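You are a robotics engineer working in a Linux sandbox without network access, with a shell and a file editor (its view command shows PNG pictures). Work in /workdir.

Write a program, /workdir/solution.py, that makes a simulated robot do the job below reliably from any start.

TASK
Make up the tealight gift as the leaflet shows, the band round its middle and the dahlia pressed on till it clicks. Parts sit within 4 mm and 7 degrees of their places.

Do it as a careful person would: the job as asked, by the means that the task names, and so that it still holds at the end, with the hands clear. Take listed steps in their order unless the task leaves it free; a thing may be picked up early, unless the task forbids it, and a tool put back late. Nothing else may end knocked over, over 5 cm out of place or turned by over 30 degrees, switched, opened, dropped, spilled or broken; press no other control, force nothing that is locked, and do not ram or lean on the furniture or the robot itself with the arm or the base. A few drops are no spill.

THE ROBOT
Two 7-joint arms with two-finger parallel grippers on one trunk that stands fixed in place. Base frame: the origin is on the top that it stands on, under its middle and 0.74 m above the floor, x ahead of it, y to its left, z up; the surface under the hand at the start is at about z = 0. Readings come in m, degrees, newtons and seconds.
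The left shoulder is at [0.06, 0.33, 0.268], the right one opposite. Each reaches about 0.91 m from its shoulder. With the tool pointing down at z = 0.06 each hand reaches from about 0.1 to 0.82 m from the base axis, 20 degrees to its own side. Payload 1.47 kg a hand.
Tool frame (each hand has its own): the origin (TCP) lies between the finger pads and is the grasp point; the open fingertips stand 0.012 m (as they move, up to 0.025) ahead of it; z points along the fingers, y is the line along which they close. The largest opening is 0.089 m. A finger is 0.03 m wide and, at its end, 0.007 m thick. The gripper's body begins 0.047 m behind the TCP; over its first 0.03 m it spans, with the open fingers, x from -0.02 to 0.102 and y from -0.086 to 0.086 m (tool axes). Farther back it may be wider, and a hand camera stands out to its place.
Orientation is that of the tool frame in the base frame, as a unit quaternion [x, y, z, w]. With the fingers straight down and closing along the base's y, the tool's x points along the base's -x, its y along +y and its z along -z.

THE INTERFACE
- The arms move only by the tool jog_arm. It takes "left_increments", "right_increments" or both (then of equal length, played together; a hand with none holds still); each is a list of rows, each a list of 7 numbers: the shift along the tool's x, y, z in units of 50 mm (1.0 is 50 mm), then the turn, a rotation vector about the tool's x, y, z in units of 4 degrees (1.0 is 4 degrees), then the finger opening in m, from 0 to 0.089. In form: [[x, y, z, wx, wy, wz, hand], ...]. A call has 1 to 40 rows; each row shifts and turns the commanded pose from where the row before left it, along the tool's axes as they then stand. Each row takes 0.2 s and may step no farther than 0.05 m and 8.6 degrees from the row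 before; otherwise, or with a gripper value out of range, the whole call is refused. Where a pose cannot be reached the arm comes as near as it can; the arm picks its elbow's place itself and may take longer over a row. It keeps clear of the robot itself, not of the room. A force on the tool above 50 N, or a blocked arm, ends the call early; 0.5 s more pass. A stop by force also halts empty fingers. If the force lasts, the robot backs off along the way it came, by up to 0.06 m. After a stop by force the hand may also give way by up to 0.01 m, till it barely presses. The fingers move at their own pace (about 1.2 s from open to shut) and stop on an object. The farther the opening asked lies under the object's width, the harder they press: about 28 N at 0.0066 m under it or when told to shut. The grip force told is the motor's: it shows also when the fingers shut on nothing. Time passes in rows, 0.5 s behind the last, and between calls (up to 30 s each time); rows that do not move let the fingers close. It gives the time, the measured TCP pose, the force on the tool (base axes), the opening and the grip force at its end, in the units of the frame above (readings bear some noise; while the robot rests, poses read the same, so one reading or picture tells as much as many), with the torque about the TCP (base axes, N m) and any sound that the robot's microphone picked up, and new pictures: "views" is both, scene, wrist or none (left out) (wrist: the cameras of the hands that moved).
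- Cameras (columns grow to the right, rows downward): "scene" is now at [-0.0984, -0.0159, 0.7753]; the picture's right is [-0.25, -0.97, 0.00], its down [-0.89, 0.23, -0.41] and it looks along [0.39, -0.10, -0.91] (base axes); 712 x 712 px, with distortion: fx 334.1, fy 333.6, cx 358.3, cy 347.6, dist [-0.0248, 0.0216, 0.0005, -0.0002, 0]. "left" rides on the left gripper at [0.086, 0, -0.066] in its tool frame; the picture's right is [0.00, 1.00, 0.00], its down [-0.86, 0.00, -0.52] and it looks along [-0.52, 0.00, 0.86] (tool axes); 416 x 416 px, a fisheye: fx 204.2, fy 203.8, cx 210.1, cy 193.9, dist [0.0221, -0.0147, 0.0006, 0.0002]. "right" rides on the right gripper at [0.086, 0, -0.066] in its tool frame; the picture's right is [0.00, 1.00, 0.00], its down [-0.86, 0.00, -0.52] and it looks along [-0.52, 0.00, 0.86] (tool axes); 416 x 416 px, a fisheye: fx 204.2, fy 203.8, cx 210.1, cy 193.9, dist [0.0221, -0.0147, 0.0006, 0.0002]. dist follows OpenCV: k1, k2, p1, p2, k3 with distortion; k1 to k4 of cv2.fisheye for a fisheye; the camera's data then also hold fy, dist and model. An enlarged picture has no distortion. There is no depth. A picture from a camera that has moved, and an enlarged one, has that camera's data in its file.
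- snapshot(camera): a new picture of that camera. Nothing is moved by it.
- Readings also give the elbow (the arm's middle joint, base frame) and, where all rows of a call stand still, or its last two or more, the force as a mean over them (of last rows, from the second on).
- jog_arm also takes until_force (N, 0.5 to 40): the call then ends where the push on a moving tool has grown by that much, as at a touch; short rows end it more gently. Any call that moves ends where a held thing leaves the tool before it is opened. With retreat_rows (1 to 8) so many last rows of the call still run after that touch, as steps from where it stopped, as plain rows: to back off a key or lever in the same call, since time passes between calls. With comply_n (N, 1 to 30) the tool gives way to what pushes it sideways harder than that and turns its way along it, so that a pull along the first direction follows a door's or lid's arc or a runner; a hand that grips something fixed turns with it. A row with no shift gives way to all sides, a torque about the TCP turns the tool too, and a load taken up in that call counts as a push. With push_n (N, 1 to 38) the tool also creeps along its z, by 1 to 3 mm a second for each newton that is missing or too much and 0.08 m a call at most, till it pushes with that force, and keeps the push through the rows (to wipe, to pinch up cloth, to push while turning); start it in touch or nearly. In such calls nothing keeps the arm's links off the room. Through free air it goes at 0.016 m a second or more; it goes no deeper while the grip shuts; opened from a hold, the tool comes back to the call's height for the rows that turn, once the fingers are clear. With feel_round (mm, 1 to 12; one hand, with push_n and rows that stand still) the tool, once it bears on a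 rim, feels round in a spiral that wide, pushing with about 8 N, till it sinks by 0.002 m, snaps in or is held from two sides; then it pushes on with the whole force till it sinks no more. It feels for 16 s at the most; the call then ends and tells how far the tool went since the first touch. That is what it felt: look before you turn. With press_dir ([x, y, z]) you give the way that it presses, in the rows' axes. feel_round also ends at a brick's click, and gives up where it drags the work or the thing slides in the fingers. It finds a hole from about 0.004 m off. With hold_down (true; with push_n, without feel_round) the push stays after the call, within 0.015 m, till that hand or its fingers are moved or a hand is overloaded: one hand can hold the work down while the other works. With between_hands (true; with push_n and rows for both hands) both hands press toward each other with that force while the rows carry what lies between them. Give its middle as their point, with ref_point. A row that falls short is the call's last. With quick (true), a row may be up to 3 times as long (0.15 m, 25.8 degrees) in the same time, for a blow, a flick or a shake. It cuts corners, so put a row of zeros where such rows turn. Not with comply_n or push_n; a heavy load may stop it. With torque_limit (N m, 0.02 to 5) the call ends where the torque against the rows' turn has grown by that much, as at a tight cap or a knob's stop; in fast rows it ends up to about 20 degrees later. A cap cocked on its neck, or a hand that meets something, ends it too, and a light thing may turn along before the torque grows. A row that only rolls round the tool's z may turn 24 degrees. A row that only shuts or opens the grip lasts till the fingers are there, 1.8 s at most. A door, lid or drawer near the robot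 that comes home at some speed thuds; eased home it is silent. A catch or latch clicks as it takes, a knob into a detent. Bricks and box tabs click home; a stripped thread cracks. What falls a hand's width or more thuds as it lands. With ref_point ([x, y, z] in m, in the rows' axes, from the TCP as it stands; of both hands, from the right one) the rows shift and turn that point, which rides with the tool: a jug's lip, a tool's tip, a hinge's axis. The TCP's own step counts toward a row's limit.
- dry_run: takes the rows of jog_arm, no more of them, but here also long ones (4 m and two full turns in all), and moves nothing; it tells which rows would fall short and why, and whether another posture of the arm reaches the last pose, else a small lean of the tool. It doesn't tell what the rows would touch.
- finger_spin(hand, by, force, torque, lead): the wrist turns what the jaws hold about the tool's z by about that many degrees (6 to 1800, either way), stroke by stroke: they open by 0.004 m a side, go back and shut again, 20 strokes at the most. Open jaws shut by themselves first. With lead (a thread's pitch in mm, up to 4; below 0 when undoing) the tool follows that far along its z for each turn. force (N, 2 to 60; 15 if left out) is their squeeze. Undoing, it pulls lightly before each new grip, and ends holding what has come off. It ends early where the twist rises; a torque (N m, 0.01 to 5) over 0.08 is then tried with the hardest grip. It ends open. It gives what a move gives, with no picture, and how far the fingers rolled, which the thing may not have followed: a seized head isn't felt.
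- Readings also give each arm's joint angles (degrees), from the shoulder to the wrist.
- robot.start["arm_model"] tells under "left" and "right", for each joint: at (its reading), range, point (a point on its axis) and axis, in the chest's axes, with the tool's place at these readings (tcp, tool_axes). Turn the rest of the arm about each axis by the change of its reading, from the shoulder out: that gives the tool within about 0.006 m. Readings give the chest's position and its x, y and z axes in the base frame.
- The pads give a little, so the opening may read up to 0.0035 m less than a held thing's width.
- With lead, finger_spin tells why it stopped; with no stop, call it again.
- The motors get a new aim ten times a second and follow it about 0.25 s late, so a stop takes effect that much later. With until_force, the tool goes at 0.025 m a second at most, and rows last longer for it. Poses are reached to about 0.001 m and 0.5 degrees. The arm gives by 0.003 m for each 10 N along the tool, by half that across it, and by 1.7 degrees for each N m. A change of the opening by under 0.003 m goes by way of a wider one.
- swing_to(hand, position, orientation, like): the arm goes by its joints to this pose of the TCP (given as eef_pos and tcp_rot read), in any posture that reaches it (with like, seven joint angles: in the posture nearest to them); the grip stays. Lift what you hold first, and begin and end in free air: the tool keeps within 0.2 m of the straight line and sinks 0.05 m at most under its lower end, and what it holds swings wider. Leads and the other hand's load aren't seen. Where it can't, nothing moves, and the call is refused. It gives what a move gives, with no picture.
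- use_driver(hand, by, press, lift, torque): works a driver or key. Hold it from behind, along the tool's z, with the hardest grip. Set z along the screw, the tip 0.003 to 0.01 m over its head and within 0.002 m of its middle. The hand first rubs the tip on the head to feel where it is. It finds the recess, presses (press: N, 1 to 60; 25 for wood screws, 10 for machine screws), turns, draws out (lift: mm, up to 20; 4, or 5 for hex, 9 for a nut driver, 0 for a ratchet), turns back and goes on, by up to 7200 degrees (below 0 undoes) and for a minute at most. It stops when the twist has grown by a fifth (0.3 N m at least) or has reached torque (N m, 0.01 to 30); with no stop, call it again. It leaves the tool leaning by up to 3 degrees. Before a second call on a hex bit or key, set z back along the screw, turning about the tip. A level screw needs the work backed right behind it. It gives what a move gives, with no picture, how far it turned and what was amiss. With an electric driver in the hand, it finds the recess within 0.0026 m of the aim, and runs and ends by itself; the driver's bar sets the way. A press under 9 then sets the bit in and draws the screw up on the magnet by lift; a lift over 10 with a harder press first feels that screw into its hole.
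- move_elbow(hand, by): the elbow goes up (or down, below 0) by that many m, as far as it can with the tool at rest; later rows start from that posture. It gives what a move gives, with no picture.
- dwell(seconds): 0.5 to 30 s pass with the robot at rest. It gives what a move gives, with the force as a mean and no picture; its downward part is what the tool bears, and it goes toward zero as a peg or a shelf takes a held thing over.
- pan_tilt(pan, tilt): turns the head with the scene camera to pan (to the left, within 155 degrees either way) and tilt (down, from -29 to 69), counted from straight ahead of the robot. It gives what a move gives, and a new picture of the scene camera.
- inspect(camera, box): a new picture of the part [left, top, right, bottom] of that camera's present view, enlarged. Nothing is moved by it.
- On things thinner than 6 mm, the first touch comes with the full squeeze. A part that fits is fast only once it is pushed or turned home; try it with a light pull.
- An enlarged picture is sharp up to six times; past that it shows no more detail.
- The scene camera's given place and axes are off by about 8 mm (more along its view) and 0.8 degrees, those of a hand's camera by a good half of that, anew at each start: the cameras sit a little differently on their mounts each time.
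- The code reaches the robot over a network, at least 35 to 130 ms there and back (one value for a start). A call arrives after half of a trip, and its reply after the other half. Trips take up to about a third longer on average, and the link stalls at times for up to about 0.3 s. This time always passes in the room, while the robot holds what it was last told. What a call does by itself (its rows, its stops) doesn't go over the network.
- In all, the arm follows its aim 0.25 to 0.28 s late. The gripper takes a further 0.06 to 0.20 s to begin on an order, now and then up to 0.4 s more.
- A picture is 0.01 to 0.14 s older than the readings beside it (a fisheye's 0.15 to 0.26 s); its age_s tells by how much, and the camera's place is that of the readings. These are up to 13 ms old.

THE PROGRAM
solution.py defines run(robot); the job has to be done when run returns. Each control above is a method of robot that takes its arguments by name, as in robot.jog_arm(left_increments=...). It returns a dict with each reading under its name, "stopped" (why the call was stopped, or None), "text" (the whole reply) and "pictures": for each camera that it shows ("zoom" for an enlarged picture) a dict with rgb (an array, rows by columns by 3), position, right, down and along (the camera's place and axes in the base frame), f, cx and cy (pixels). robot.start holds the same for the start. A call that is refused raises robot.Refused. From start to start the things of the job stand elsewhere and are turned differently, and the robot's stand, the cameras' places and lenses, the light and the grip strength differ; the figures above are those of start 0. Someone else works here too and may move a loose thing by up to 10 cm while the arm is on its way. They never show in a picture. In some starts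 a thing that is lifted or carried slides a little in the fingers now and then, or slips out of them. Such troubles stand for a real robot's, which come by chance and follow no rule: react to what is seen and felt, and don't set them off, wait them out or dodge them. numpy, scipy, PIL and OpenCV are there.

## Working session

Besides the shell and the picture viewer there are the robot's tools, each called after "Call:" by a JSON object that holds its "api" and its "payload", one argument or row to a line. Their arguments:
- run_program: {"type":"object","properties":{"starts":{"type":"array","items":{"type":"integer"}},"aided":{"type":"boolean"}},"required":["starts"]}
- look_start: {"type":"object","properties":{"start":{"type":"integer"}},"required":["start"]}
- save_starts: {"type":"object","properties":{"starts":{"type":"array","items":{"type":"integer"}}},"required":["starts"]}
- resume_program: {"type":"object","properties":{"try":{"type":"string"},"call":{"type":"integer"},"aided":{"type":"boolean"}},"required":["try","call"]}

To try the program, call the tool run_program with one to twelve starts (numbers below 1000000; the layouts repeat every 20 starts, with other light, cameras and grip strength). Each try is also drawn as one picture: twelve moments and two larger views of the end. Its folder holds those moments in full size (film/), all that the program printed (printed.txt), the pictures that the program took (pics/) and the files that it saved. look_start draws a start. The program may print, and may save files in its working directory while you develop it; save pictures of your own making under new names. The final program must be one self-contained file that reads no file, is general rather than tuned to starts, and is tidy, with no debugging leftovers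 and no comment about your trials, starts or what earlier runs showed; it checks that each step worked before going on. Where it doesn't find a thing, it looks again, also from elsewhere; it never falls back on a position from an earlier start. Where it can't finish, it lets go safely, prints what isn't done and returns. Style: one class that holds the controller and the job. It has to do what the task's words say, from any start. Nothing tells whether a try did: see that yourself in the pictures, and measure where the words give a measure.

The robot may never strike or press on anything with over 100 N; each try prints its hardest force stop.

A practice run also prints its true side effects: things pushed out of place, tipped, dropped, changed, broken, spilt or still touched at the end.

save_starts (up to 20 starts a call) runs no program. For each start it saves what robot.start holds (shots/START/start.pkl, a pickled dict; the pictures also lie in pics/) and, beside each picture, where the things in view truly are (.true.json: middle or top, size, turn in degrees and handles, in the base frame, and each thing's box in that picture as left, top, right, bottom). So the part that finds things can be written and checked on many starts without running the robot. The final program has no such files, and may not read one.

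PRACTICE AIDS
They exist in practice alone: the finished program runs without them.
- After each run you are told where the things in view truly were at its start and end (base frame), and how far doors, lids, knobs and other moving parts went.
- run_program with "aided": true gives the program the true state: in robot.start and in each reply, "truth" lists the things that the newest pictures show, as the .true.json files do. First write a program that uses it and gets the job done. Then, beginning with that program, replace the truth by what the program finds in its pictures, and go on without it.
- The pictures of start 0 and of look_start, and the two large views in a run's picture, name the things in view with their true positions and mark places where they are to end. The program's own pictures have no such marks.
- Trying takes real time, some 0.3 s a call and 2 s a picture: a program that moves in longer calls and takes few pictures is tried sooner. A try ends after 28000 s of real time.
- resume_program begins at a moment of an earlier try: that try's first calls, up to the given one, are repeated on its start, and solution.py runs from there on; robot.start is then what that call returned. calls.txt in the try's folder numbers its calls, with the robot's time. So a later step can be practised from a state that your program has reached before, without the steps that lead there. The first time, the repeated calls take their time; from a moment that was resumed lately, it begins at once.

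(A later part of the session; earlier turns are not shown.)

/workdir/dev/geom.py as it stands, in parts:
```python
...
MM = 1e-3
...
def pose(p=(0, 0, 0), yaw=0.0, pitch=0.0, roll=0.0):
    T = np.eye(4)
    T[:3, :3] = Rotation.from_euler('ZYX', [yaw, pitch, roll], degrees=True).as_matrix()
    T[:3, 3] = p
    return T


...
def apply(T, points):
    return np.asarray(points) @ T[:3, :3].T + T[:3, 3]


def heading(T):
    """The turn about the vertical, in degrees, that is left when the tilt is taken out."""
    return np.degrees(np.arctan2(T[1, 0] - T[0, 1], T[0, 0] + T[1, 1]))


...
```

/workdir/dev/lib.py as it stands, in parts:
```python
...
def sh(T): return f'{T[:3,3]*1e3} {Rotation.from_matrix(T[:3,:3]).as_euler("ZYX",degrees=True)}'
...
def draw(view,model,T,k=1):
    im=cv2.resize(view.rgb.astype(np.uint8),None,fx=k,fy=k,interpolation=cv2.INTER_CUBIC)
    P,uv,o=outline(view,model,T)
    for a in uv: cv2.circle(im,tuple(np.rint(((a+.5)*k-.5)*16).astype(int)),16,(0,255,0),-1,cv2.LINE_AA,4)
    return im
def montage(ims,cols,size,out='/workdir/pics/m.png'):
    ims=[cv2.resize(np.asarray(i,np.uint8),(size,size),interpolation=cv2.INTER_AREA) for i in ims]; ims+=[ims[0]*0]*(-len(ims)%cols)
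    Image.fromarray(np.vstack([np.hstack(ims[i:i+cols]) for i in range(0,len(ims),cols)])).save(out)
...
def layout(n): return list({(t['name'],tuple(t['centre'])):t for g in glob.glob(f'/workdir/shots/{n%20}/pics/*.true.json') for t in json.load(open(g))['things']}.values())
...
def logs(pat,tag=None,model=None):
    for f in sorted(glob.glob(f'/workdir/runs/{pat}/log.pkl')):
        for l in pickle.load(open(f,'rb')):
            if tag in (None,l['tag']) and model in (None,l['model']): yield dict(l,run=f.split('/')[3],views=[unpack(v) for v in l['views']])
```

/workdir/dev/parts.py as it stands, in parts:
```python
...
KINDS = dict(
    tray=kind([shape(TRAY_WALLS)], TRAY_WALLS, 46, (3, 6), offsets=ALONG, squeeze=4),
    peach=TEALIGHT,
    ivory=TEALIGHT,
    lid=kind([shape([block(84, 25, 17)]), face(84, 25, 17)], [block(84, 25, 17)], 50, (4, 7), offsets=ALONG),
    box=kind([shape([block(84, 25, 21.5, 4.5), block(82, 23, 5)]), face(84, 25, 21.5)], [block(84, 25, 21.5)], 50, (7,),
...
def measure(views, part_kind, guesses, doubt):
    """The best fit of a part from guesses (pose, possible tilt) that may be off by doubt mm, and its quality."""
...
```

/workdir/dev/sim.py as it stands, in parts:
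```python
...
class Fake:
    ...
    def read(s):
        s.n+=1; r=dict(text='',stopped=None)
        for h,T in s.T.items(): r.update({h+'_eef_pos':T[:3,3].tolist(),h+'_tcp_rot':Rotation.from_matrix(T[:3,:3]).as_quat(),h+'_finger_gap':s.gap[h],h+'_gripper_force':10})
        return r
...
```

```bash
cd /workdir; for s in 60 67 68; do echo == $s; grep -A28 "TROUBLE made" runs/038_start$s/log.txt | grep -v "found \(lid\|dahlia\|band\)" | cut -c1-130 | head -22; done
```

```text
== 60
[89 130s] TROUBLE made: drop ('peach', 1, 0, 12)
[95 137s] TROUBLE in order the peach slipped out of the fingers
[101 140s]   found tray [330.  -2.   8.] y90.0 t0.0 0.66
[101 140s]   found peach [216. 210.   8.] y0.0 t0.0 0.85
[101 140s]   found peach [324.  58.   8.] y0.0 t0.0 0.58
[101 140s]   found ivory [214.  42.   8.] y0.0 t0.0 0.86
[101 140s]   found ivory [374. 252.   8.] y0.0 t0.0 0.8
[101 140s] missing [] 2.9s
[101 140s] STEP the peach tealights
[101 140s]  plan peach 2 0.6s NONE
[101 140s]  plan peach 0 13.7s NONE
[101 140s]  plan peach 0 13.8s NONE
[101 140s]  plan peach 0 0.5s r c15 o56 lean0 off-0 j7 -4
[108 180s]   pose peach 2 [320.4  57.6   8. ] y-180.0 t0.0 0.59 moved 3.6
[108 180s] STEP the peach tealights
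[108 180s]  plan peach 2 0.6s NONE
[108 180s]  plan peach 0 13.8s NONE
[108 180s]  plan peach 0 12.7s NONE
[108 180s] TROUBLE in fetch the peach can't be reached
[114 214s]   found tray [330.  -2.   8.] y90.0 t0.0 0.66
[114 214s]   found peach [216. 210.   8.] y0.0 t0.0 0.85
[114 214s]   found ivory [214.  42.   8.] y0.0 t0.0 0.86
== 67
[154 196s] TROUBLE made: drop ('peach', 2, 14, 0)
[160 203s] TROUBLE in order the peach slipped out of the fingers
[166 206s]   found tray [316.   0.   8.] y90.0 t0.0 0.61
[166 206s]   found peach [318.  46.   8.] y0.0 t0.0 0.86
[166 206s]   found ivory [202. 216.   8.] y0.0 t0.0 0.83
[166 206s]   found ivory [428. 240.   8.] y0.0 t0.0 0.78
[166 206s] missing [] 2.7s
[166 206s] STEP the peach tealights
[166 206s]  plan peach 2 0.8s NONE
[166 206s]  plan peach 0 16.2s NONE
[166 206s]  plan peach 0 17.0s NONE
[166 206s]  plan peach 0 0.8s l c27 o56 lean0 off-0 j7 3
[173 244s]   pose peach 2 [316.   45.4   8. ] y-180.0 t0.0 0.97 moved 2.1
[173 244s] STEP the peach tealights
[173 244s]  plan peach 2 0.8s NONE
[173 244s]  plan peach 0 18.6s NONE
[173 244s]  plan peach 0 14.9s NONE
[173 244s]  plan peach 0 14.2s NONE
[173 244s] TROUBLE in fetch the peach can't be reached
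[179 278s]   found tray [316.   0.   8.] y90.0 t0.0 0.61
[179 278s]   found ivory [202. 216.   8.] y0.0 t0.0 0.83
[179 278s]   found ivory [428. 240.   8.] y0.0 t0.0 0.78
== 68
[235 297s] TROUBLE made: drop ('ivory', 2, 10, 8)
[241 307s] TROUBLE in order the ivory slipped out of the fingers
[247 310s]   found tray [358.   0.   8.] y88.0 t0.0 0.51
[247 310s]   found ivory [362.  20.   8.] y0.0 t0.0 0.64
[247 310s] missing [] 2.9s
[247 310s] STEP the ivory tealights
[247 310s]  plan ivory 2 0.8s NONE
[247 310s]  plan ivory 0 18.6s NONE
[247 310s]  plan ivory 0 16.5s NONE
[247 310s]  plan ivory 0 0.4s l c12 o56 lean0 off-0 j7 1
[254 348s]   pose peach 2 [352.4  12.2   8. ] y180.0 t0.0 0.38 moved 12.4
[257 354s]   pose peach 3 [351.5  14.3   8. ] y180.0 t0.0 0.35 moved 12.0
[257 354s] TROUBLE in locate the ivory is not where it was
[262 359s]   found tray [358.   0.   8.] y88.0 t0.0 0.51
[262 359s]   found ivory [362.  20.   8.] y0.0 t0.0 0.64
[262 359s] missing [] 2.8s
[262 359s] STEP the ivory tealights
[262 359s]  plan ivory 2 0.8s NONE
[262 359s]  plan ivory 0 17.4s NONE
[262 359s]  plan ivory 0 18.7s NONE
[262 359s]  plan ivory 0 0.8s r c29 o56 lean0 off-0 j7 4
[269 398s]   pose peach 2 [353.   14.8   8. ] y180.0 t0.0 0.43 moved 10.4
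```

```bash
cd /workdir; grep -A95 "TROUBLE made" runs/038_start71/log.txt | grep -v "found \(lid\|dahlia\|band\|ivory\)\|missing \[\]" | cut -c1-130
```

```text
[122 163s] TROUBLE made: drop ('peach', 2, 25, 36)
[128 173s] TROUBLE in order the peach slipped out of the fingers
[134 176s]   found tray [336.  -4.   8.] y90.0 t0.0 0.69
[134 176s]   found peach [366. -90.   8.] y0.0 t0.0 0.35
[134 176s] missing ['peach'] 2.7s
[136 182s]   found peach [340. 616.   8.] y0.0 t0.0 0.03
[136 182s] missing ['peach'] 0.1s
[137 182s]   found peach [366. -80.   8.] y0.0 t0.0 0.7
[137 182s] STEP the peach tealights
[137 182s]  plan peach 2 0.4s l c44 o56 lean0 off-0 j7 23 -> [327.7 -59.3  10. ] y89.1 t0.0
[143 189s]   pose peach 2 [365.9 -86.4   8. ] y180.0 t0.0 0.44 moved 6.4
[146 194s]   pose peach 3 [364.7 -86.4   8. ] y180.0 t0.0 0.41 moved 6.5
[146 194s]  plan peach 2 0.2s l c21 o56 lean0 off-0 j7 24 -> [327.7 -59.3  10. ] y89.1 t0.0
[149 201s]   look peach [-0.9 -0.5  0. ] 0.6
[152 206s]  held peach gap 39.5 21.6N
[156 211s]   grip peach [-0.9 -0.  -1.6  0.  -0.8  0. ] 0.32
[156 211s] TROUBLE in check_grip the peach has shifted in the fingers
[160 218s]  lowered True [ 0.7  1.1 -0.  -0.1 -0.  -0.1] z42.3
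[168 224s]   found tray [336.  -4.   8.] y90.0 t0.0 0.69
[168 224s]   found peach [368. -90.   8.] y0.0 t0.0 0.36
[168 224s] missing ['peach'] 2.7s
[170 230s]   found peach [340. 616.   8.] y0.0 t0.0 0.02
[170 230s] missing ['peach'] 0.2s
[171 230s]   found peach [366. -80.   8.] y0.0 t0.0 0.72
[171 230s] STEP the peach tealights
[171 230s]  plan peach 2 0.4s r c54 o56 lean0 off-0 j7 -111 -> [327.7 -59.3  10. ] y-90.9 t0.0
[177 237s]   pose peach 2 [363.7 -85.7   8. ] y-180.0 t0.0 0.42 moved 6.1
[180 242s]   pose peach 3 [363.7 -85.6   8. ] y-180.0 t0.0 0.45 moved 6.1
[180 242s]  plan peach 2 0.3s r c42 o56 lean0 off-0 j7 -111 -> [327.7 -59.3  10. ] y-90.9 t0.0
[183 249s]   look peach [-1.3 -0.4  0. ] 0.38
[186 254s]  held peach gap 39.4 21.6N
[190 259s]   grip peach [ 3.   0.   4.7 -0.  -0.2 -0. ] 0.31
[190 259s] TROUBLE in check_grip the peach has shifted in the fingers
[194 266s]  lowered True [ 0.2 -0.1  0.  -0.  -0.  -0. ] z43.6
[202 272s]   found tray [336.  -4.   8.] y90.0 t0.0 0.69
[202 272s]   found peach [370. -92.   8.] y0.0 t0.0 0.36
[202 272s] missing ['peach'] 2.9s
[204 278s]   found peach [340. 616.   8.] y0.0 t0.0 0.03
[204 278s] missing ['peach'] 0.1s
[205 278s]   found peach [366. -82.   8.] y0.0 t0.0 0.72
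[205 278s] STEP the peach tealights
[205 278s]  plan peach 2 0.5s r c72 o56 lean0 off-0 j7 69 -> [327.7 -59.3  10. ] y-90.9 t0.0
[211 286s]   pose peach 2 [365.8 -87.    8. ] y0.0 t0.0 0.44 moved 5.0
[214 291s]   pose peach 3 [365.5 -87.1   8. ] y0.0 t0.0 0.38 moved 5.2
[214 291s]  plan peach 2 0.4s r c56 o56 lean0 off-0 j7 68 -> [327.7 -59.3  10. ] y-90.9 t0.0
[217 298s]   look peach [-0.6 -0.3 -0. ] 0.59
[220 304s]  held peach gap 39.3 21.8N
[224 311s]   grip peach [-0.4 -0.   0.3  0.  -1.  -0. ] 0.39
[225 311s]   look tray [-0.5 -0.1 -0.2] 0.86
[232 319s]  lowered True [ 0.5 -0.1  0.  -0.1  0.3 -0.4] z45.3
[238 324s]   look tray [ 0.1 -0.1 -0. ] 0.78
[238 324s]   look peach [1.1 0.1 0. ] 1.0
[238 324s]   look peach [1.8 0.4 0. ] 0.55
[238 324s] STEP the ivory tealights
[238 324s]  plan ivory 2 0.1s l c13 o56 lean0 off-0 j7 -67 -> [329.3  20.3  10. ] y88.9 t0.0
[246 334s]   pose peach 2 [371.6 201.8   8. ] y-0.0 t0.0 1.0 moved 6.2
[246 334s]  plan ivory 2 0.1s l c6 o56 lean0 off-0 j7 -68 -> [329.3  20.3  10. ] y88.9 t0.0
[249 337s]   look peach [-0.3  0.2 -0. ] 1.0
[253 343s]  held ivory gap 38.4 16.2N
[257 348s]   grip peach [ 0.4  0.1  0.   0.  -0.6  0. ] 0.97
[258 348s]   look tray [-0.1  0.2  0.1] 0.29
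[258 348s] TROUBLE in confirm the tray is not where it was
[262 354s]  lowered True [-1.4  1.5  0.   0.2  0.3  0.2] z43.7
[270 360s]   found tray [332.  -4.   8.] y90.0 t0.0 0.64
[270 360s] STEP the tray
[270 360s]  plan tray 2 0.2s r c13 o64 lean0 off-0 j7 -40 -> [328.   0.   8.] y-91.0 t0.0
[277 371s]   pose tray 2 [328.8   0.2   8. ] y88.9 t0.0 0.94 moved 5.3
[277 371s]   look peach [5.2 2.  0. ] 1.0
[277 371s]   look peach [-4.8 -4.5 -0. ] 0.3
[277 371s] STEP the peach tealights
[277 371s]  plan peach 2 0.7s r c78 o56 lean0 off-0 j7 44 -> [327.6 -59.8  10. ] y-91.1 t0.0
[284 381s]   pose peach 2 [327.7 -62.8   8. ] y-89.9 t0.0 0.39 moved 5.3
```

```bash
cd /workdir; cat > /tmp/v.py <<'EOF'
exec(open('/workdir/dev/lib.py').read())
ims=[]
for run,n in ((60,108),(68,254),(71,143),(71,238),(71,284)):
    for l in logs(f'038_start{run}'):
        if l['n']==n and l['model']=='peach':
            for v in l['views'][:2]: ims.append(draw(v,KINDS['peach'].outline,l['T']))
            break
montage(ims,3,460)
EOF
python3 /tmp/v.py
```

```text
(no output)
```

View /workdir/pics/m.png

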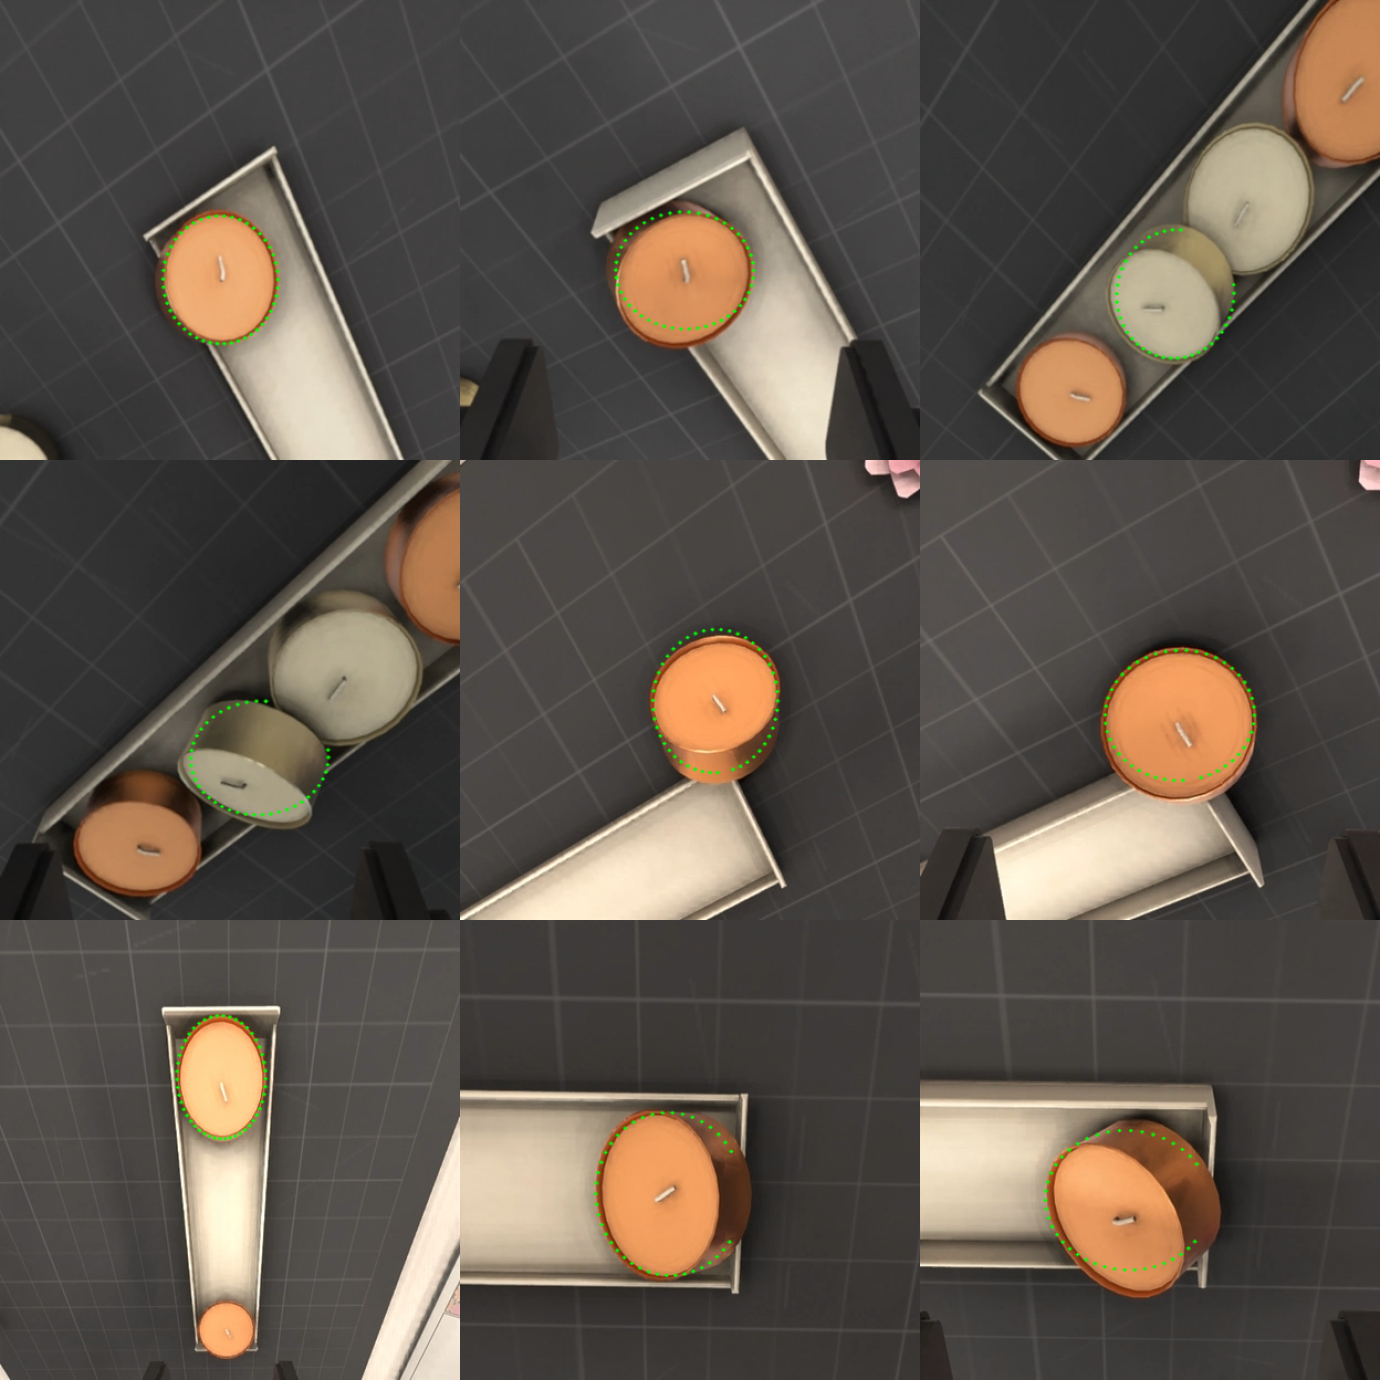

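```bash
cd /workdir; grep -A150 "TROUBLE made" runs/038_start69/log.txt | grep -v "found \(dahlia\|band\)\|missing \[\]" | cut -c1-120 | awk 'NR<34 || (NR>72 && NR<125)'
```

```text
[241 294s] TROUBLE made: drop ('lid', 1, 2, 3)
[247 301s] TROUBLE in order the lid slipped out of the fingers
[253 304s]   found lid [316.   2.   8.] y80.0 t0.0 0.48
[253 304s]   found tray [346. -20.   8.] y74.0 t0.0 0.17
[253 304s] missing ['tray'] 2.9s
[255 310s]   found tray [146. 568.   8.] y0.0 t0.0 0.43
[255 310s] STEP the tray
[255 310s]  plan lid 0 0.2s r c14 o68 lean0 off-0 j7 -28
[262 318s]   pose lid 2 [326.4  -1.9   8. ] y89.5 t0.0 0.33 moved 11.1
[265 327s]   pose lid 3 [326.4   0.4   8. ] y89.5 t0.0 0.32 moved 10.5
[265 327s] TROUBLE in locate the lid is not where it was
[270 337s]   found lid [316.   2.   8.] y80.0 t0.0 0.48
[270 337s]   found tray [346. -20.   8.] y74.0 t0.0 0.17
[270 337s]   found peach [332. -62.   8.] y0.0 t0.0 0.36
[270 337s]   found peach [332. -62.   8.] y0.0 t0.0 0.36
[270 337s]   found ivory [332. -18.   8.] y0.0 t0.0 0.24
[270 337s]   found ivory [332. -18.   8.] y0.0 t0.0 0.24
[270 337s] missing ['tray', 'peach', 'peach', 'ivory', 'ivory'] 2.7s
[272 343s]   found tray [146. 570.   8.] y0.0 t0.0 0.43
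[272 343s]   found peach [276. 614.   8.] y0.0 t0.0 0.03
[272 343s]   found peach [276. 614.   8.] y0.0 t0.0 0.03
[272 343s]   found ivory [174. 560.   8.] y0.0 t0.0 0.28
[272 343s]   found ivory [174. 560.   8.] y0.0 t0.0 0.28
[272 343s] missing ['peach', 'peach', 'ivory', 'ivory'] 1.0s
[273 343s]   found peach [334. -62.   8.] y0.0 t0.0 0.43
[273 343s]   found peach [338. -36.   8.] y0.0 t0.0 0.05
[273 343s]   found ivory [290. -50.   8.] y0.0 t0.0 0.11
[273 343s]   found ivory [290. -50.   8.] y0.0 t0.0 0.11
[273 343s] missing ['peach', 'ivory', 'ivory'] 0.3s
[276 347s]   found peach [342.  48.   8.] y0.0 t0.0 0.02
[276 347s]   found ivory [326. -20.   8.] y0.0 t0.0 0.25
[276 347s]   found ivory [326. -20.   8.] y0.0 t0.0 0.25
[276 347s] missing ['peach', 'ivory', 'ivory'] 0.3s
[307 399s]  plan lid 0 0.2s r c44 o68 lean0 off50 j7 -31
[314 406s]   pose lid 2 [311.9  35.8   8. ] y82.3 t0.0 0.21 moved 36.0
[317 414s]   pose lid 3 [311.9  35.7   8. ] y82.3 t0.0 0.17 moved 36.0
[317 414s] TROUBLE in locate the lid is not where it was
[323 424s]   found lid [316.   2.   8.] y80.0 t0.0 0.48
[323 424s]   found tray [346. -20.   8.] y74.0 t0.0 0.17
[323 424s]   found peach [332. -62.   8.] y0.0 t0.0 0.36
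[323 424s]   found peach [332. -62.   8.] y0.0 t0.0 0.36
[323 424s]   found ivory [332. -18.   8.] y0.0 t0.0 0.24
[323 424s]   found ivory [332. -18.   8.] y0.0 t0.0 0.24
[323 424s] missing ['tray', 'peach', 'peach', 'ivory', 'ivory'] 2.9s
[325 430s]   found tray [144. 568.   8.] y0.0 t0.0 0.41
[325 430s]   found peach [276. 616.   8.] y0.0 t0.0 0.05
[325 430s]   found peach [276. 616.   8.] y0.0 t0.0 0.05
[325 430s]   found ivory [174. 560.   8.] y0.0 t0.0 0.29
[325 430s]   found ivory [174. 560.   8.] y0.0 t0.0 0.29
[325 430s] missing ['tray', 'peach', 'peach', 'ivory', 'ivory'] 1.1s
[326 430s]   found tray [284. -26.   8.] y154.0 t0.0 0.17
[326 430s]   found peach [334. -62.   8.] y0.0 t0.0 0.42
[326 430s]   found peach [336. -36.   8.] y0.0 t0.0 0.03
[326 430s]   found ivory [324. -26.   8.] y0.0 t0.0 0.11
[326 430s]   found ivory [324. -26.   8.] y0.0 t0.0 0.11
[326 430s] missing ['tray', 'peach', 'ivory', 'ivory'] 1.0s
[329 435s]   found tray [334.   2.   8.] y86.0 t0.0 0.27
[329 435s]   found peach [342.  46.   8.] y0.0 t0.0 0.03
[329 435s]   found ivory [326. -20.   8.] y0.0 t0.0 0.23
[329 435s]   found ivory [326. -20.   8.] y0.0 t0.0 0.23
[329 435s] missing ['tray', 'peach', 'ivory', 'ivory'] 1.0s
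[333 441s]   found tray [334. -16.   8.] y94.0 t0.0 0.34
[333 441s]   found peach [334.  50.   8.] y0.0 t0.0 0.05
[333 441s]   found ivory [344. -22.   8.] y0.0 t0.0 0.25
[333 441s]   found ivory [344. -22.   8.] y0.0 t0.0 0.25
[333 441s] missing ['tray', 'peach', 'ivory', 'ivory'] 1.0s
[333 441s] STEP the tray
[333 441s]  plan lid 0 0.4s r c61 o68 lean0 off-50 j7 -25
[340 449s]   pose lid 2 [323.9 -32.5   8. ] y89.3 t0.0 0.25 moved 35.4
[343 458s]   pose lid 3 [320.8 -29.3   8. ] y89.1 t0.0 0.24 moved 31.7
[343 458s] TROUBLE in locate the lid is not where it was
[348 468s]   found lid [314.   0.   8.] y82.0 t0.0 0.48
[348 468s]   found tray [346. -20.   8.] y74.0 t0.0 0.17
[348 468s]   found peach [332. -62.   8.] y0.0 t0.0 0.36
[348 468s]   found peach [332. -62.   8.] y0.0 t0.0 0.36
[348 468s]   found ivory [332. -18.   8.] y0.0 t0.0 0.24
[348 468s]   found ivory [332. -18.   8.] y0.0 t0.0 0.24
[348 468s] missing ['tray', 'peach', 'peach', 'ivory', 'ivory'] 2.8s
[350 474s]   found tray [144. 570.   8.] y0.0 t0.0 0.44
[350 474s]   found peach [276. 616.   8.] y0.0 t0.0 0.02
[350 474s]   found peach [276. 616.   8.] y0.0 t0.0 0.02
[350 474s]   found ivory [176. 560.   8.] y0.0 t0.0 0.27
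[350 474s]   found ivory [176. 560.   8.] y0.0 t0.0 0.27
[350 474s] missing ['peach', 'peach', 'ivory', 'ivory'] 1.0s
[351 474s]   found peach [334. -62.   8.] y0.0 t0.0 0.43
```

```bash
cd /workdir; grep -A150 "TROUBLE made" runs/038_start66/log.txt | grep -v "missing \[\]\| plan " | cut -c1-120 | head -90
```

```text
[378 478s] TROUBLE made: drop ('dahlia', 1, 25, 35)
[384 485s] TROUBLE in order the dahlia slipped out of the fingers
[390 489s]   found box [ 326. -130.    8.] y80.0 t0.0 0.44
[390 489s]   found dahlia [ 272. -106.    8.] y0.0 t0.0 0.53
[390 489s] STEP the band
[397 499s]   pose box 2 [ 313.7 -121.4    8. ] y-89.1 t0.0 0.74 moved 15.0
[406 517s]   pose band 2 [ 314.3 -122.2    8. ] y90.3 t0.0 1.0 moved 14.5
[406 517s] STEP the dahlia
[414 533s]   pose dahlia 2 [ 273.2 -108.2    8. ] y-172.9 t0.0 0.3 moved 2.4
[417 540s]   pose dahlia 3 [ 277.3 -110.9    8. ] y-172.5 t0.0 0.25 moved 7.2
[417 540s] TROUBLE in locate the dahlia is not where it was
[422 548s]   found box [ 326. -130.    8.] y80.0 t0.0 0.45
[422 548s]   found dahlia [ 272. -106.    8.] y0.0 t0.0 0.53
[422 548s] STEP the band
[429 559s]   pose box 2 [ 313.8 -121.5    8. ] y-89.1 t0.0 0.74 moved 14.9
[438 576s]   pose band 2 [ 314.3 -122.     8. ] y90.3 t0.0 1.0 moved 15.0
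[438 576s] STEP the dahlia
[446 593s]   pose dahlia 2 [ 275.7 -107.2    8. ] y-173.9 t0.0 0.28 moved 3.8
[449 600s]   pose dahlia 3 [ 277.1 -106.1    8. ] y-174.5 t0.0 0.26 moved 5.1
[449 600s] TROUBLE in locate the dahlia is not where it was
[454 606s]   found box [ 326. -130.    8.] y80.0 t0.0 0.45
[454 606s]   found dahlia [ 274. -106.    8.] y0.0 t0.0 0.54
[454 606s] STEP the band
[461 616s]   pose box 2 [ 314.6 -170.3    8. ] y-89.1 t0.0 0.35 moved 41.8
[464 625s]   pose box 3 [ 314.7 -170.4    8. ] y-89.1 t0.0 0.27 moved 42.0
[464 625s] TROUBLE in locate the box is not where it was
[469 636s]   found box [ 326. -130.    8.] y80.0 t0.0 0.45
[469 636s]   found dahlia [ 274. -106.    8.] y0.0 t0.0 0.53
[469 636s]   found band [ 318. -124.    8.] y94.0 t0.0 0.64
[469 636s] STEP the band
[476 647s]   pose dahlia 2 [ 274.9 -108.2    8. ] y-176.6 t0.0 0.27 moved 2.4
[479 653s]   pose dahlia 3 [ 276.6 -107.4    8. ] y-176.2 t0.0 0.23 moved 3.0
[479 653s] TROUBLE in locate the dahlia is not where it was
[484 661s]   found box [ 326. -130.    8.] y80.0 t0.0 0.45
[484 661s]   found dahlia [ 274. -106.    8.] y0.0 t0.0 0.54
[484 661s]   found band [ 318. -124.    8.] y94.0 t0.0 0.64
[484 661s] STEP the band
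[491 672s]   pose dahlia 2 [ 273.2 -107.1    8. ] y-170.3 t0.0 0.33 moved 1.3
[494 678s]   pose dahlia 3 [ 276.2 -106.9   16.4] y-164.6 t39.2 0.69 moved 2.4
[498 687s]   look dahlia [-0.5 -0.2  0.2] 0.82
[502 693s]  held dahlia gap 39.7 13.0N
[506 699s]  lowered True [ 0.7 -0.2 -0.  -0.1  0.  -0. ] z37.8
[508 702s] STEP the band
[516 710s]   pose band 2 [ 314.4 -122.1    8. ] y90.3 t0.0 1.0 moved 4.1
[519 712s]   look band [0.2 0.1 0. ] 1.0
[523 718s]  held band gap 54.4 16.0N
[528 728s]  lowered True [-1.1  1.3 -0.   0.   0.1  0.1] z30.6
[530 730s] STEP the band
[536 736s]   pose band 2 [ 318.9 -443.     0. ] y-89.8 t0.0 0.75 moved 0.4
[536 736s] STEP the band
[545 747s]   pose box 2 [ 324.4 -102.7    8. ] y-89.3 t0.0 0.14 moved 27.4
[548 755s]   pose box 3 [ 324.4 -102.7    8. ] y-89.3 t0.0 0.09 moved 27.4
[548 755s] TROUBLE in locate the box is not where it was
[553 764s]   found box [ 322. -442.    8.] y88.0 t0.0 0.54
[553 764s]   found dahlia [236. -10.   8.] y0.0 t0.0 0.63
[553 764s]   found band [ 318. -440.    8.] y98.0 t0.0 0.62
[553 764s] STEP the band
[560 776s]   pose box 2 [ 319.  -442.     4.3] y-89.7 t3.2 0.76 moved 3.0
[560 776s]   look band [0.1 0.1 0. ] 1.0
[566 790s]   look box [-0.   0.2 -0. ] 0.79
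[574 799s]  held box gap 50.2 16.9N
[578 804s]   look band [ 1.6 -0.1 -0.2] 0.84
[579 804s]   look box [-0.  0. -0.] 0.73
[584 811s]  held band gap 54.1 15.9N
[589 822s]   look box [-0.4 -0.1  0. ] 0.75
[594 829s] STEP the band
[604 843s]   pose box 2 [ 313.7 -120.4    9.5] y-88.8 t0.0 0.79 moved 0.4
[604 843s]   look band [-0.5 -0.4 -0.3] 0.86
[604 843s] STEP the dahlia
[612 852s]   pose dahlia 2 [233.6  -9.5   8. ] y0.7 t0.0 0.9 moved 2.4
[617 860s]   look dahlia [ 0.2 -0.2  0.1] 0.89
[620 864s]  held dahlia gap 39.9 13.8N
[624 869s]   grip dahlia [ 0.2  0.1  0.5  0.   0.2 -0. ] 0.62
[625 869s]   look band [0.2 0.1 0.2] 1.0
[629 872s]    ! jog_arm ['heard: snap'] 1.6 [array([  62,   22,   -1,  117,    0,   40, -103]), array([-22, -36,   0, 11
[629 874s]  lowered True [-0.1 -1.  -0.   0.  -0.   0.3] z59.8
[633 877s]   look dahlia [ 0.3  1.3 -0.1] 0.69
[633 877s] STEP None
```

```bash
cd /workdir; cat > /tmp/v.py <<'EOF'
exec(open('/workdir/dev/lib.py').read())
ims=[]
for run,n in ((69,265),(66,417),(66,464)):
    for l in logs(f'038_start{run}','pose'):
        if l['n']==n:
            for v in l['views'][:3]: ims.append(draw(v,KINDS[l['model']].outline,l['T']))
            break
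montage(ims,3,460)
EOF
python3 /tmp/v.py; grep -A400 "TROUBLE made" runs/038_start69/log.txt | grep -v "found\|missing \[" | cut -c1-120 | sed -n 38,75p
```

```text
[436 616s] STEP the tray
[436 616s]  plan lid 0 0.2s l c101 o68 lean0 off50 j7 -54
[444 625s]   pose lid 2 [306.8 -21.2   8. ] y82.7 t0.0 0.25 moved 24.9
[447 633s]   pose lid 3 [307.  -21.2   8. ] y82.8 t0.0 0.18 moved 24.9
[447 633s] TROUBLE in locate the lid is not where it was
[462 659s] STEP the tray
[462 659s]  plan lid 0 0.3s l c124 o68 lean0 off-50 j7 126
[470 671s]   pose lid 2 [311.8   6.2  15.2] y82.4 t17.0 0.55 moved 5.9
[470 671s]  plan lid 16 0.8s l c151 o68 lean0 off-50 j7 130 -> [419.7  68.1   8. ] y-90.3 t0.0
[473 680s]   look lid [ 1.4 -0.  -0.1] 0.57
[478 687s]  held lid gap 51.2 16.1N
[482 693s]  lowered True [-0.2  0.9 -0.  -0.1 -0.1 -0.3] z36.9
[484 695s] STEP the tray
[484 695s]  plan peach 0 0.2s l c6 o56 lean0 off-0 j7 -5
[492 704s]   pose peach 2 [327.2 -58.8   8. ] y-180.0 t0.0 0.98 moved 7.5
[492 704s]  plan peach 64 0.5s l c3 o56 lean0 off-0 j7 11 -> [ 358.5 -131.5    8. ] y134.7 t0.0
[495 708s]   look peach [ 0.3 -0.1  0. ] 0.99
[499 712s] TROUBLE in grasp the fingers met something beside the peach
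[506 718s] STEP the tray
[506 718s]  plan tray 2 0.1s r c13 o64 lean0 off-0 j7 -39 -> [328.   0.   8.] y-90.3 t0.0
[513 729s]   pose tray 2 [328.6  -0.1   8. ] y-90.5 t0.0 0.99 moved 1.4
[513 729s]   look peach [ 5.1  0.9 -0. ] 1.0
[513 729s]   look peach [-4.4  0.1 -0. ] 0.62
[513 729s]   look peach [-4.2  0.7 -0. ] 0.64
[513 729s]   look peach [ 3.3  1.7 -0. ] 0.8
[513 729s] STEP the lid
[513 729s]  plan lid 2 0.2s r c67 o68 lean0 off-0 j7 -41 -> [328.6  -0.1  12.5] y-90.5 t0.0
[519 736s]   pose lid 2 [421.   69.4   8. ] y-90.2 t0.0 0.92 moved 5.5
[519 736s]  plan lid 2 0.3s r c64 o68 lean0 off-0 j7 -42 -> [328.6  -0.1  12.5] y-90.5 t0.0
[522 740s]   look lid [-0.2  0.2  0. ] 0.94
[526 745s]  held lid gap 50.1 13.2N
[530 750s]   grip lid [ 0.  -0.4  0.6  0.   0.7  0.2] 0.81
[531 750s]   look tray [-0.3 -0.  -0.1] 0.79
[538 758s]  lowered True [-1.   0.6  0.   0.1  0.3  0.1] z40.0
[540 761s] STEP the lid
[540 761s]  plan lid 2 0.3s r c116 o68 lean0 off-50 j7 137 -> [328.6   0.2  12.5] y89.4 t0.0
[548 771s]   pose lid 2 [329.6   0.9  12.5] y-90.8 t0.0 0.85 moved 0.6
[548 771s] STEP the lid
```

View /workdir/pics/m.png

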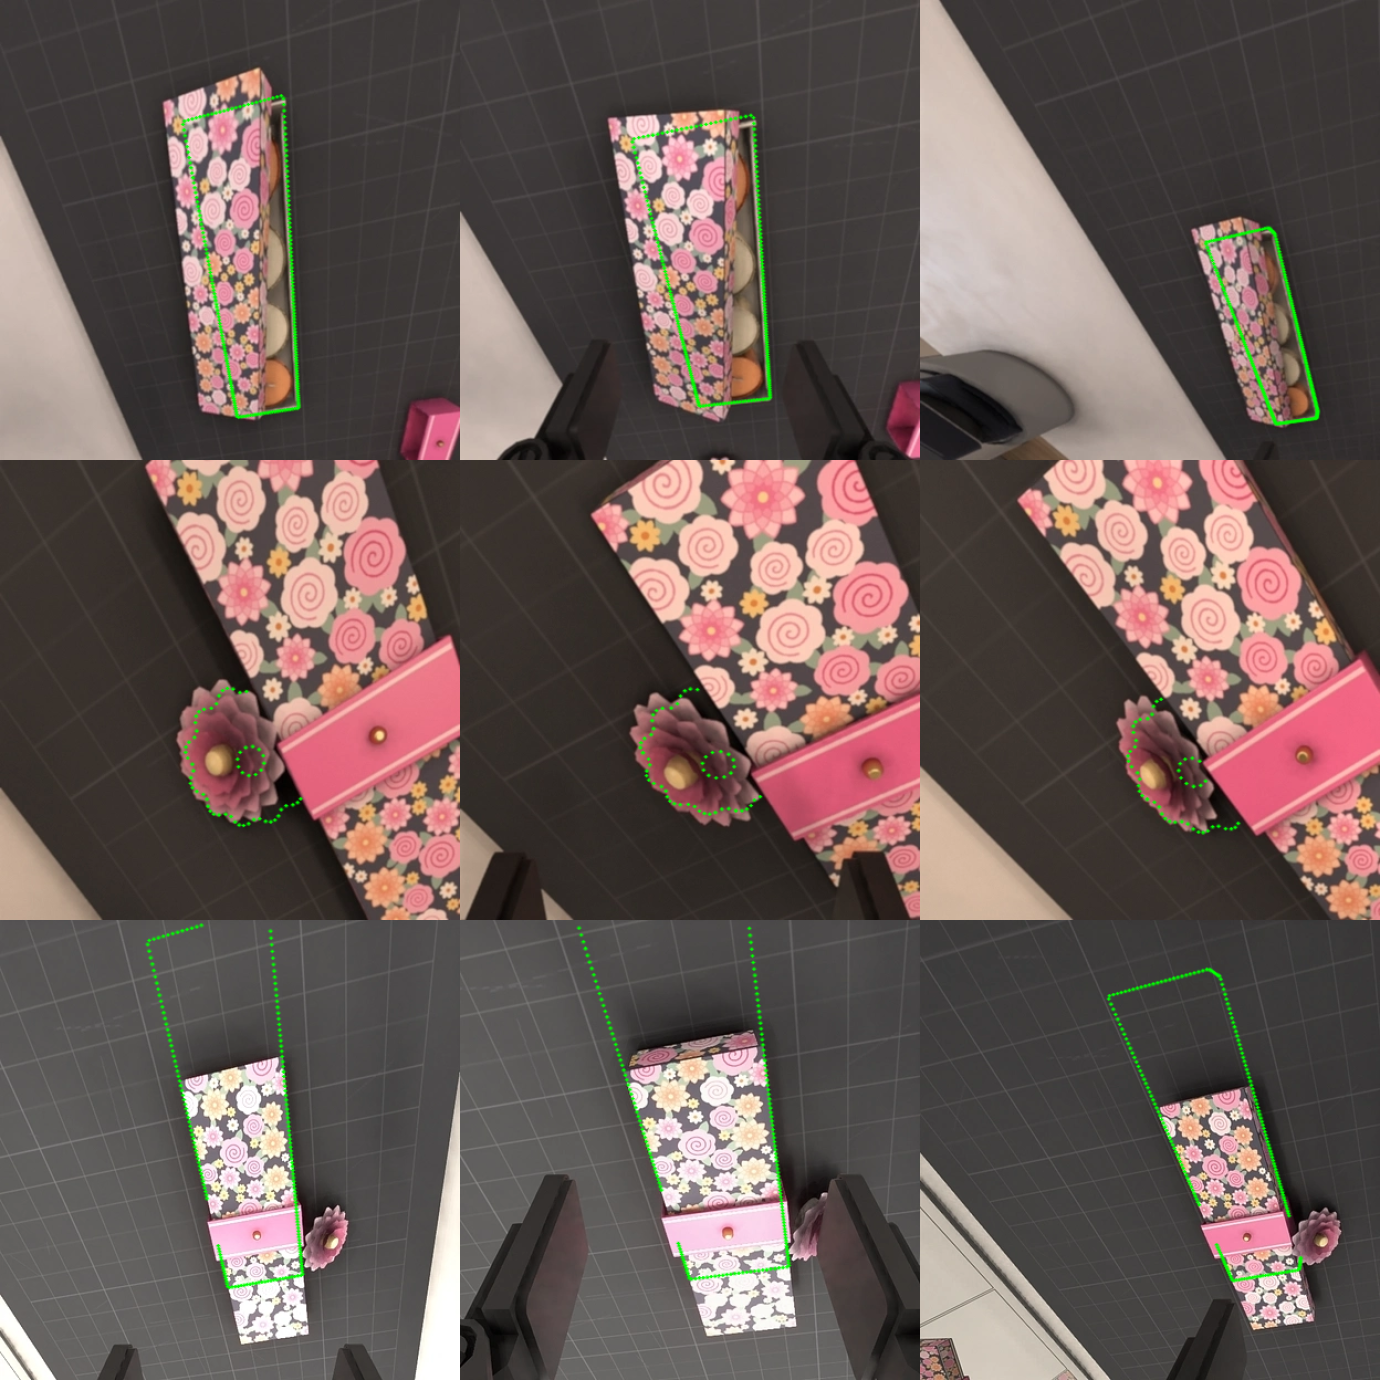

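```bash
cd /workdir; cat > dev/t_askew.py <<'EOF'
exec(open('/workdir/dev/lib.py').read()); exec(open('/workdir/dev/body.py').read())
def propped_poses(part_kind, T):
    length, width, height = np.ptp(part_kind.body.points, axis=0) / MM
    for along, across, z in itertools.product(RISES, RISES, ZS):
        if np.hypot(along, across) + z < 37:
            U = pose(yaw=heading(T), pitch=np.degrees(along / length), roll=np.degrees(across / width))
            top = apply(U, [0, 0, height * MM])
            yield pose((*(T[:2, 3] - top[:2]), z * MM - apply(U, part_kind.body.points)[:, 2].min())) @ U, 10
RISES=(0,12,-12,24,-24); ZS=(8,18,28)
cases=[(60,108),(68,254),(68,269),(71,143),(71,177),(71,284),(69,262),(69,314),(69,340),(69,444),(66,414),(66,446),(66,476),(66,461)]
part=int(sys.argv[1]); ims=[]
for run,n in cases[part::2]:
    for l in logs(f'038_start{run}','pose'):
        if l['n']==n:
            k=KINDS[l['model']]; t=time.time(); G=list(propped_poses(k,l['T0']))
            T,q=measure(l['views'],k,G,14); t1=time.time()-t
            T2,q2=measure(l['views'],k,[(T,5)],4)
            print(run,n,l['model'],len(G),f'{t1:.0f}s',round(l['q'],2),'->',sh(T),round(q,2),sh(T2),round(q2,2),flush=True)
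            break
EOF
python3 dev/t_askew.py 0 > /tmp/a0 & python3 dev/t_askew.py 1 > /tmp/a1; wait; sort /tmp/a0 /tmp/a1
```

```text
60 108 peach 31 12s 0.59 -> [316.07  60.08  17.22] [-178.99  -20.39   -5.59] 0.83 [315.83  59.4   16.62] [-178.94  -20.82   -3.22] 0.82
66 414 dahlia 31 38s 0.3 -> [ 275.98 -107.18   16.02] [-158.59   33.59   21.93] 0.63 [ 276.03 -107.2    16.02] [-158.21   33.72   22.27] 0.63
66 446 dahlia 31 38s 0.28 -> [ 274.61 -106.94   16.01] [-161.61   27.     19.01] 0.49 [ 274.5  -106.95   15.79] [-161.1    26.62   19.16] 0.45
66 461 box 31 50s 0.35 -> [ 313.8  -121.38    9.4 ] [-89.09  -0.01   0.12] 0.75 [ 313.8  -121.37    9.4 ] [-89.09  -0.01   0.12] 0.75
66 476 dahlia 31 33s 0.27 -> [ 274.74 -106.96   15.79] [-161.06   28.06   16.95] 0.46 [ 274.88 -107.02   16.06] [-160.39   27.77   17.21] 0.43
68 254 peach 31 12s 0.38 -> [354.31   7.54  20.35] [172.6    8.15  34.32] 0.83 [354.31   7.54  20.35] [172.59   8.13  34.34] 0.8
68 269 peach 31 11s 0.43 -> [353.78   7.93  19.08] [-179.5     0.76   34.39] 0.88 [353.77   7.95  19.01] [-179.49    0.77   34.27] 0.88
69 262 lid 31 42s 0.33 -> [312.33   6.11  17.59] [ 82.22   0.18 -23.71] 0.67 [312.34   6.11  17.59] [ 82.22   0.18 -23.72] 0.67
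69 314 lid 31 38s 0.21 -> [312.33   5.94  17.97] [ 82.27  -0.31 -23.56] 0.54 [312.33   5.95  17.95] [ 82.28  -0.27 -23.72] 0.53
69 340 lid 31 47s 0.25 -> [312.28   6.15  17.49] [ 82.22   0.14 -23.42] 0.67 [312.34   6.14  17.82] [ 82.19  -0.05 -23.9 ] 0.66
69 444 lid 31 36s 0.25 -> [312.51   6.38  17.46] [ 82.2    0.15 -23.55] 0.53 [312.6    6.39  17.79] [ 82.26   0.49 -24.58] 0.51
71 143 peach 31 12s 0.44 -> [357.9  -84.16  18.81] [-179.79  -39.29  -10.19] 0.9 [357.91 -83.92  18.86] [-179.77  -39.36  -11.09] 0.9
71 177 peach 31 12s 0.42 -> [358.79 -83.7   19.79] [-179.71  -39.04  -12.19] 0.89 [358.79 -83.69  19.8 ] [-179.71  -39.04  -12.21] 0.89
71 284 peach 31 13s 0.39 -> [327.58 -69.26  18.63] [-90.7  -33.52  -1.11] 0.92 [327.97 -69.25  18.92] [-90.7  -33.32  -0.33] 0.92
```

```bash
cd /workdir; cat runs/03[067]_*/log.txt | grep "  pose" | awk '{n=$4; v=$5; q=$(NF-2); print n, v, q}' | python3 -c "
import sys,numpy as np,collections
d=collections.defaultdict(list)
for l in sys.stdin:
    n,v,q=l.split(); d[n,v].append(float(q))
for k in sorted(d): print(k,len(d[k]),sorted(d[k])[:14])"
cat > /tmp/t2.py <<'EOF'
src=open('/workdir/dev/t_askew.py').read().split('cases=')[0]; exec(src)
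k=0
for l in logs('03[067]_*','pose'):
    if l['q']<0.62 and 'T0' in l and (len(l['views'])==3 or l['q']>0.5):
        k+=1
        if k%2!=int(sys.argv[1]): continue
        kk=KINDS[l['model']]; t=time.time()
        T,q=measure(l['views'],kk,list(propped_poses(kk,l['T0'])),14)
        print(l['run'],l['n'],l['model'],len(l['views']),f'{time.time()-t:.0f}s',round(l['q'],2),sh(l['T']),'->',sh(T),round(q,2),flush=True)
EOF
timeout 560 python3 /tmp/t2.py 0 > /tmp/a0 & timeout 560 python3 /tmp/t2.py 1 > /tmp/a1; wait; sort /tmp/a0 /tmp/a1
```

```text
('band', '2') 55 [0.77, 0.87, 0.87, 0.95, 0.96, 0.97, 0.97, 0.97, 0.97, 0.97, 0.98, 0.98, 0.98, 0.98]
('box', '2') 47 [0.74, 0.81, 0.82, 0.82, 0.85, 0.86, 0.86, 0.86, 0.87, 0.87, 0.87, 0.87, 0.87, 0.88]
('dahlia', '2') 39 [0.62, 0.62, 0.65, 0.67, 0.68, 0.68, 0.69, 0.7, 0.7, 0.72, 0.73, 0.74, 0.78, 0.86]
('lid', '2') 53 [0.65, 0.67, 0.77, 0.77, 0.77, 0.79, 0.79, 0.81, 0.82, 0.84, 0.85, 0.85, 0.9, 0.9]
('peach', '2') 116 [0.81, 0.83, 0.84, 0.87, 0.87, 0.89, 0.9, 0.91, 0.91, 0.92, 0.94, 0.95, 0.95, 0.95]
('tray', '2') 57 [0.42, 0.44, 0.48, 0.51, 0.52, 0.55, 0.55, 0.64, 0.66, 0.67, 0.68, 0.68, 0.68, 0.73]
('tray', '3') 5 [0.29, 0.31, 0.35, 0.41, 0.45]
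030_start21 60 tray 3 32s 0.31 [ 209.91 -174.31    8.  ] [102.29  -0.     0.  ] -> [ 209.81 -174.22    8.63] [102.28   0.25   0.82] 0.22
030_start36 57 tray 2 24s 0.55 [ 370.96 -272.69    8.  ] [91.6 -0.   0. ] -> [ 370.99 -272.77    8.12] [91.56 -0.37 -0.13] 0.48
036_start38 388 dahlia 2 15s 0.62 [316.4   -0.33  33.8 ] [-104.67    0.      0.  ] -> [309.26   3.99  20.93] [-83.14  26.2  -26.46] 0.56
037_start40 60 tray 3 28s 0.45 [ 214.34 -206.25    6.23] [160.95   1.84   5.29] -> [ 215.39 -203.65   12.7 ] [160.19  -0.39 -11.08] 0.47
037_start42 57 tray 2 24s 0.52 [193.7  -17.56   8.  ] [121.49   0.    -0.  ] -> [193.57 -16.73  15.7 ] [121.91  -3.29  -6.42] 0.66
037_start42 60 tray 3 33s 0.41 [193.78 -17.69   8.  ] [121.48   0.    -0.  ] -> [193.5  -15.28   9.14] [121.2    3.33  -6.47] 0.5
037_start47 101 tray 3 32s 0.29 [314.12   0.56   8.  ] [87.54 -0.   -0.  ] -> [314.1    0.57   8.77] [87.56  0.13  0.03] 0.26
037_start49 75 tray 2 23s 0.51 [328.29   0.07   8.  ] [-90.4  -0.   -0. ] -> [328.3    0.09   8.48] [-90.4   -0.12   0.11] 0.44
037_start49 78 tray 3 31s 0.35 [328.3    0.07   8.  ] [-90.4  -0.    0. ] -> [328.37   0.09   8.47] [-90.4   -0.18   0.5 ] 0.26
037_start52 57 tray 2 23s 0.55 [ 211.94 -147.52    8.  ] [15.88 -0.   -0.  ] -> [ 211.53 -147.73    8.75] [15.85  0.02 -0.54] 0.68
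```

```bash
cd /workdir; cat > /tmp/v.py <<'EOF'
exec(open('/workdir/dev/lib.py').read())
ims=[]
for run,n in (('037_start47',101),('037_start49',78),('037_start40',60),('037_start42',60)):
    for l in logs(run,'pose'):
        if l['n']==n:
            for v in l['views'][:3]: ims.append(draw(v,KINDS[l['model']].outline,l['T']))
            break
montage(ims,3,440)
for n in (0,2):
    print([(t['centre'],t['yaw'],t['tilt'],t['foot_top_z']) for t in layout(n) if 'tray' in t['name']])
EOF
python3 /tmp/v.py
```

```text
[([0.215, -0.205, 0.018], -20.0, 0, [0.008, 0.028])]
[([0.193, -0.016, 0.018], -59.0, 7, [0.0, 0.036])]
```

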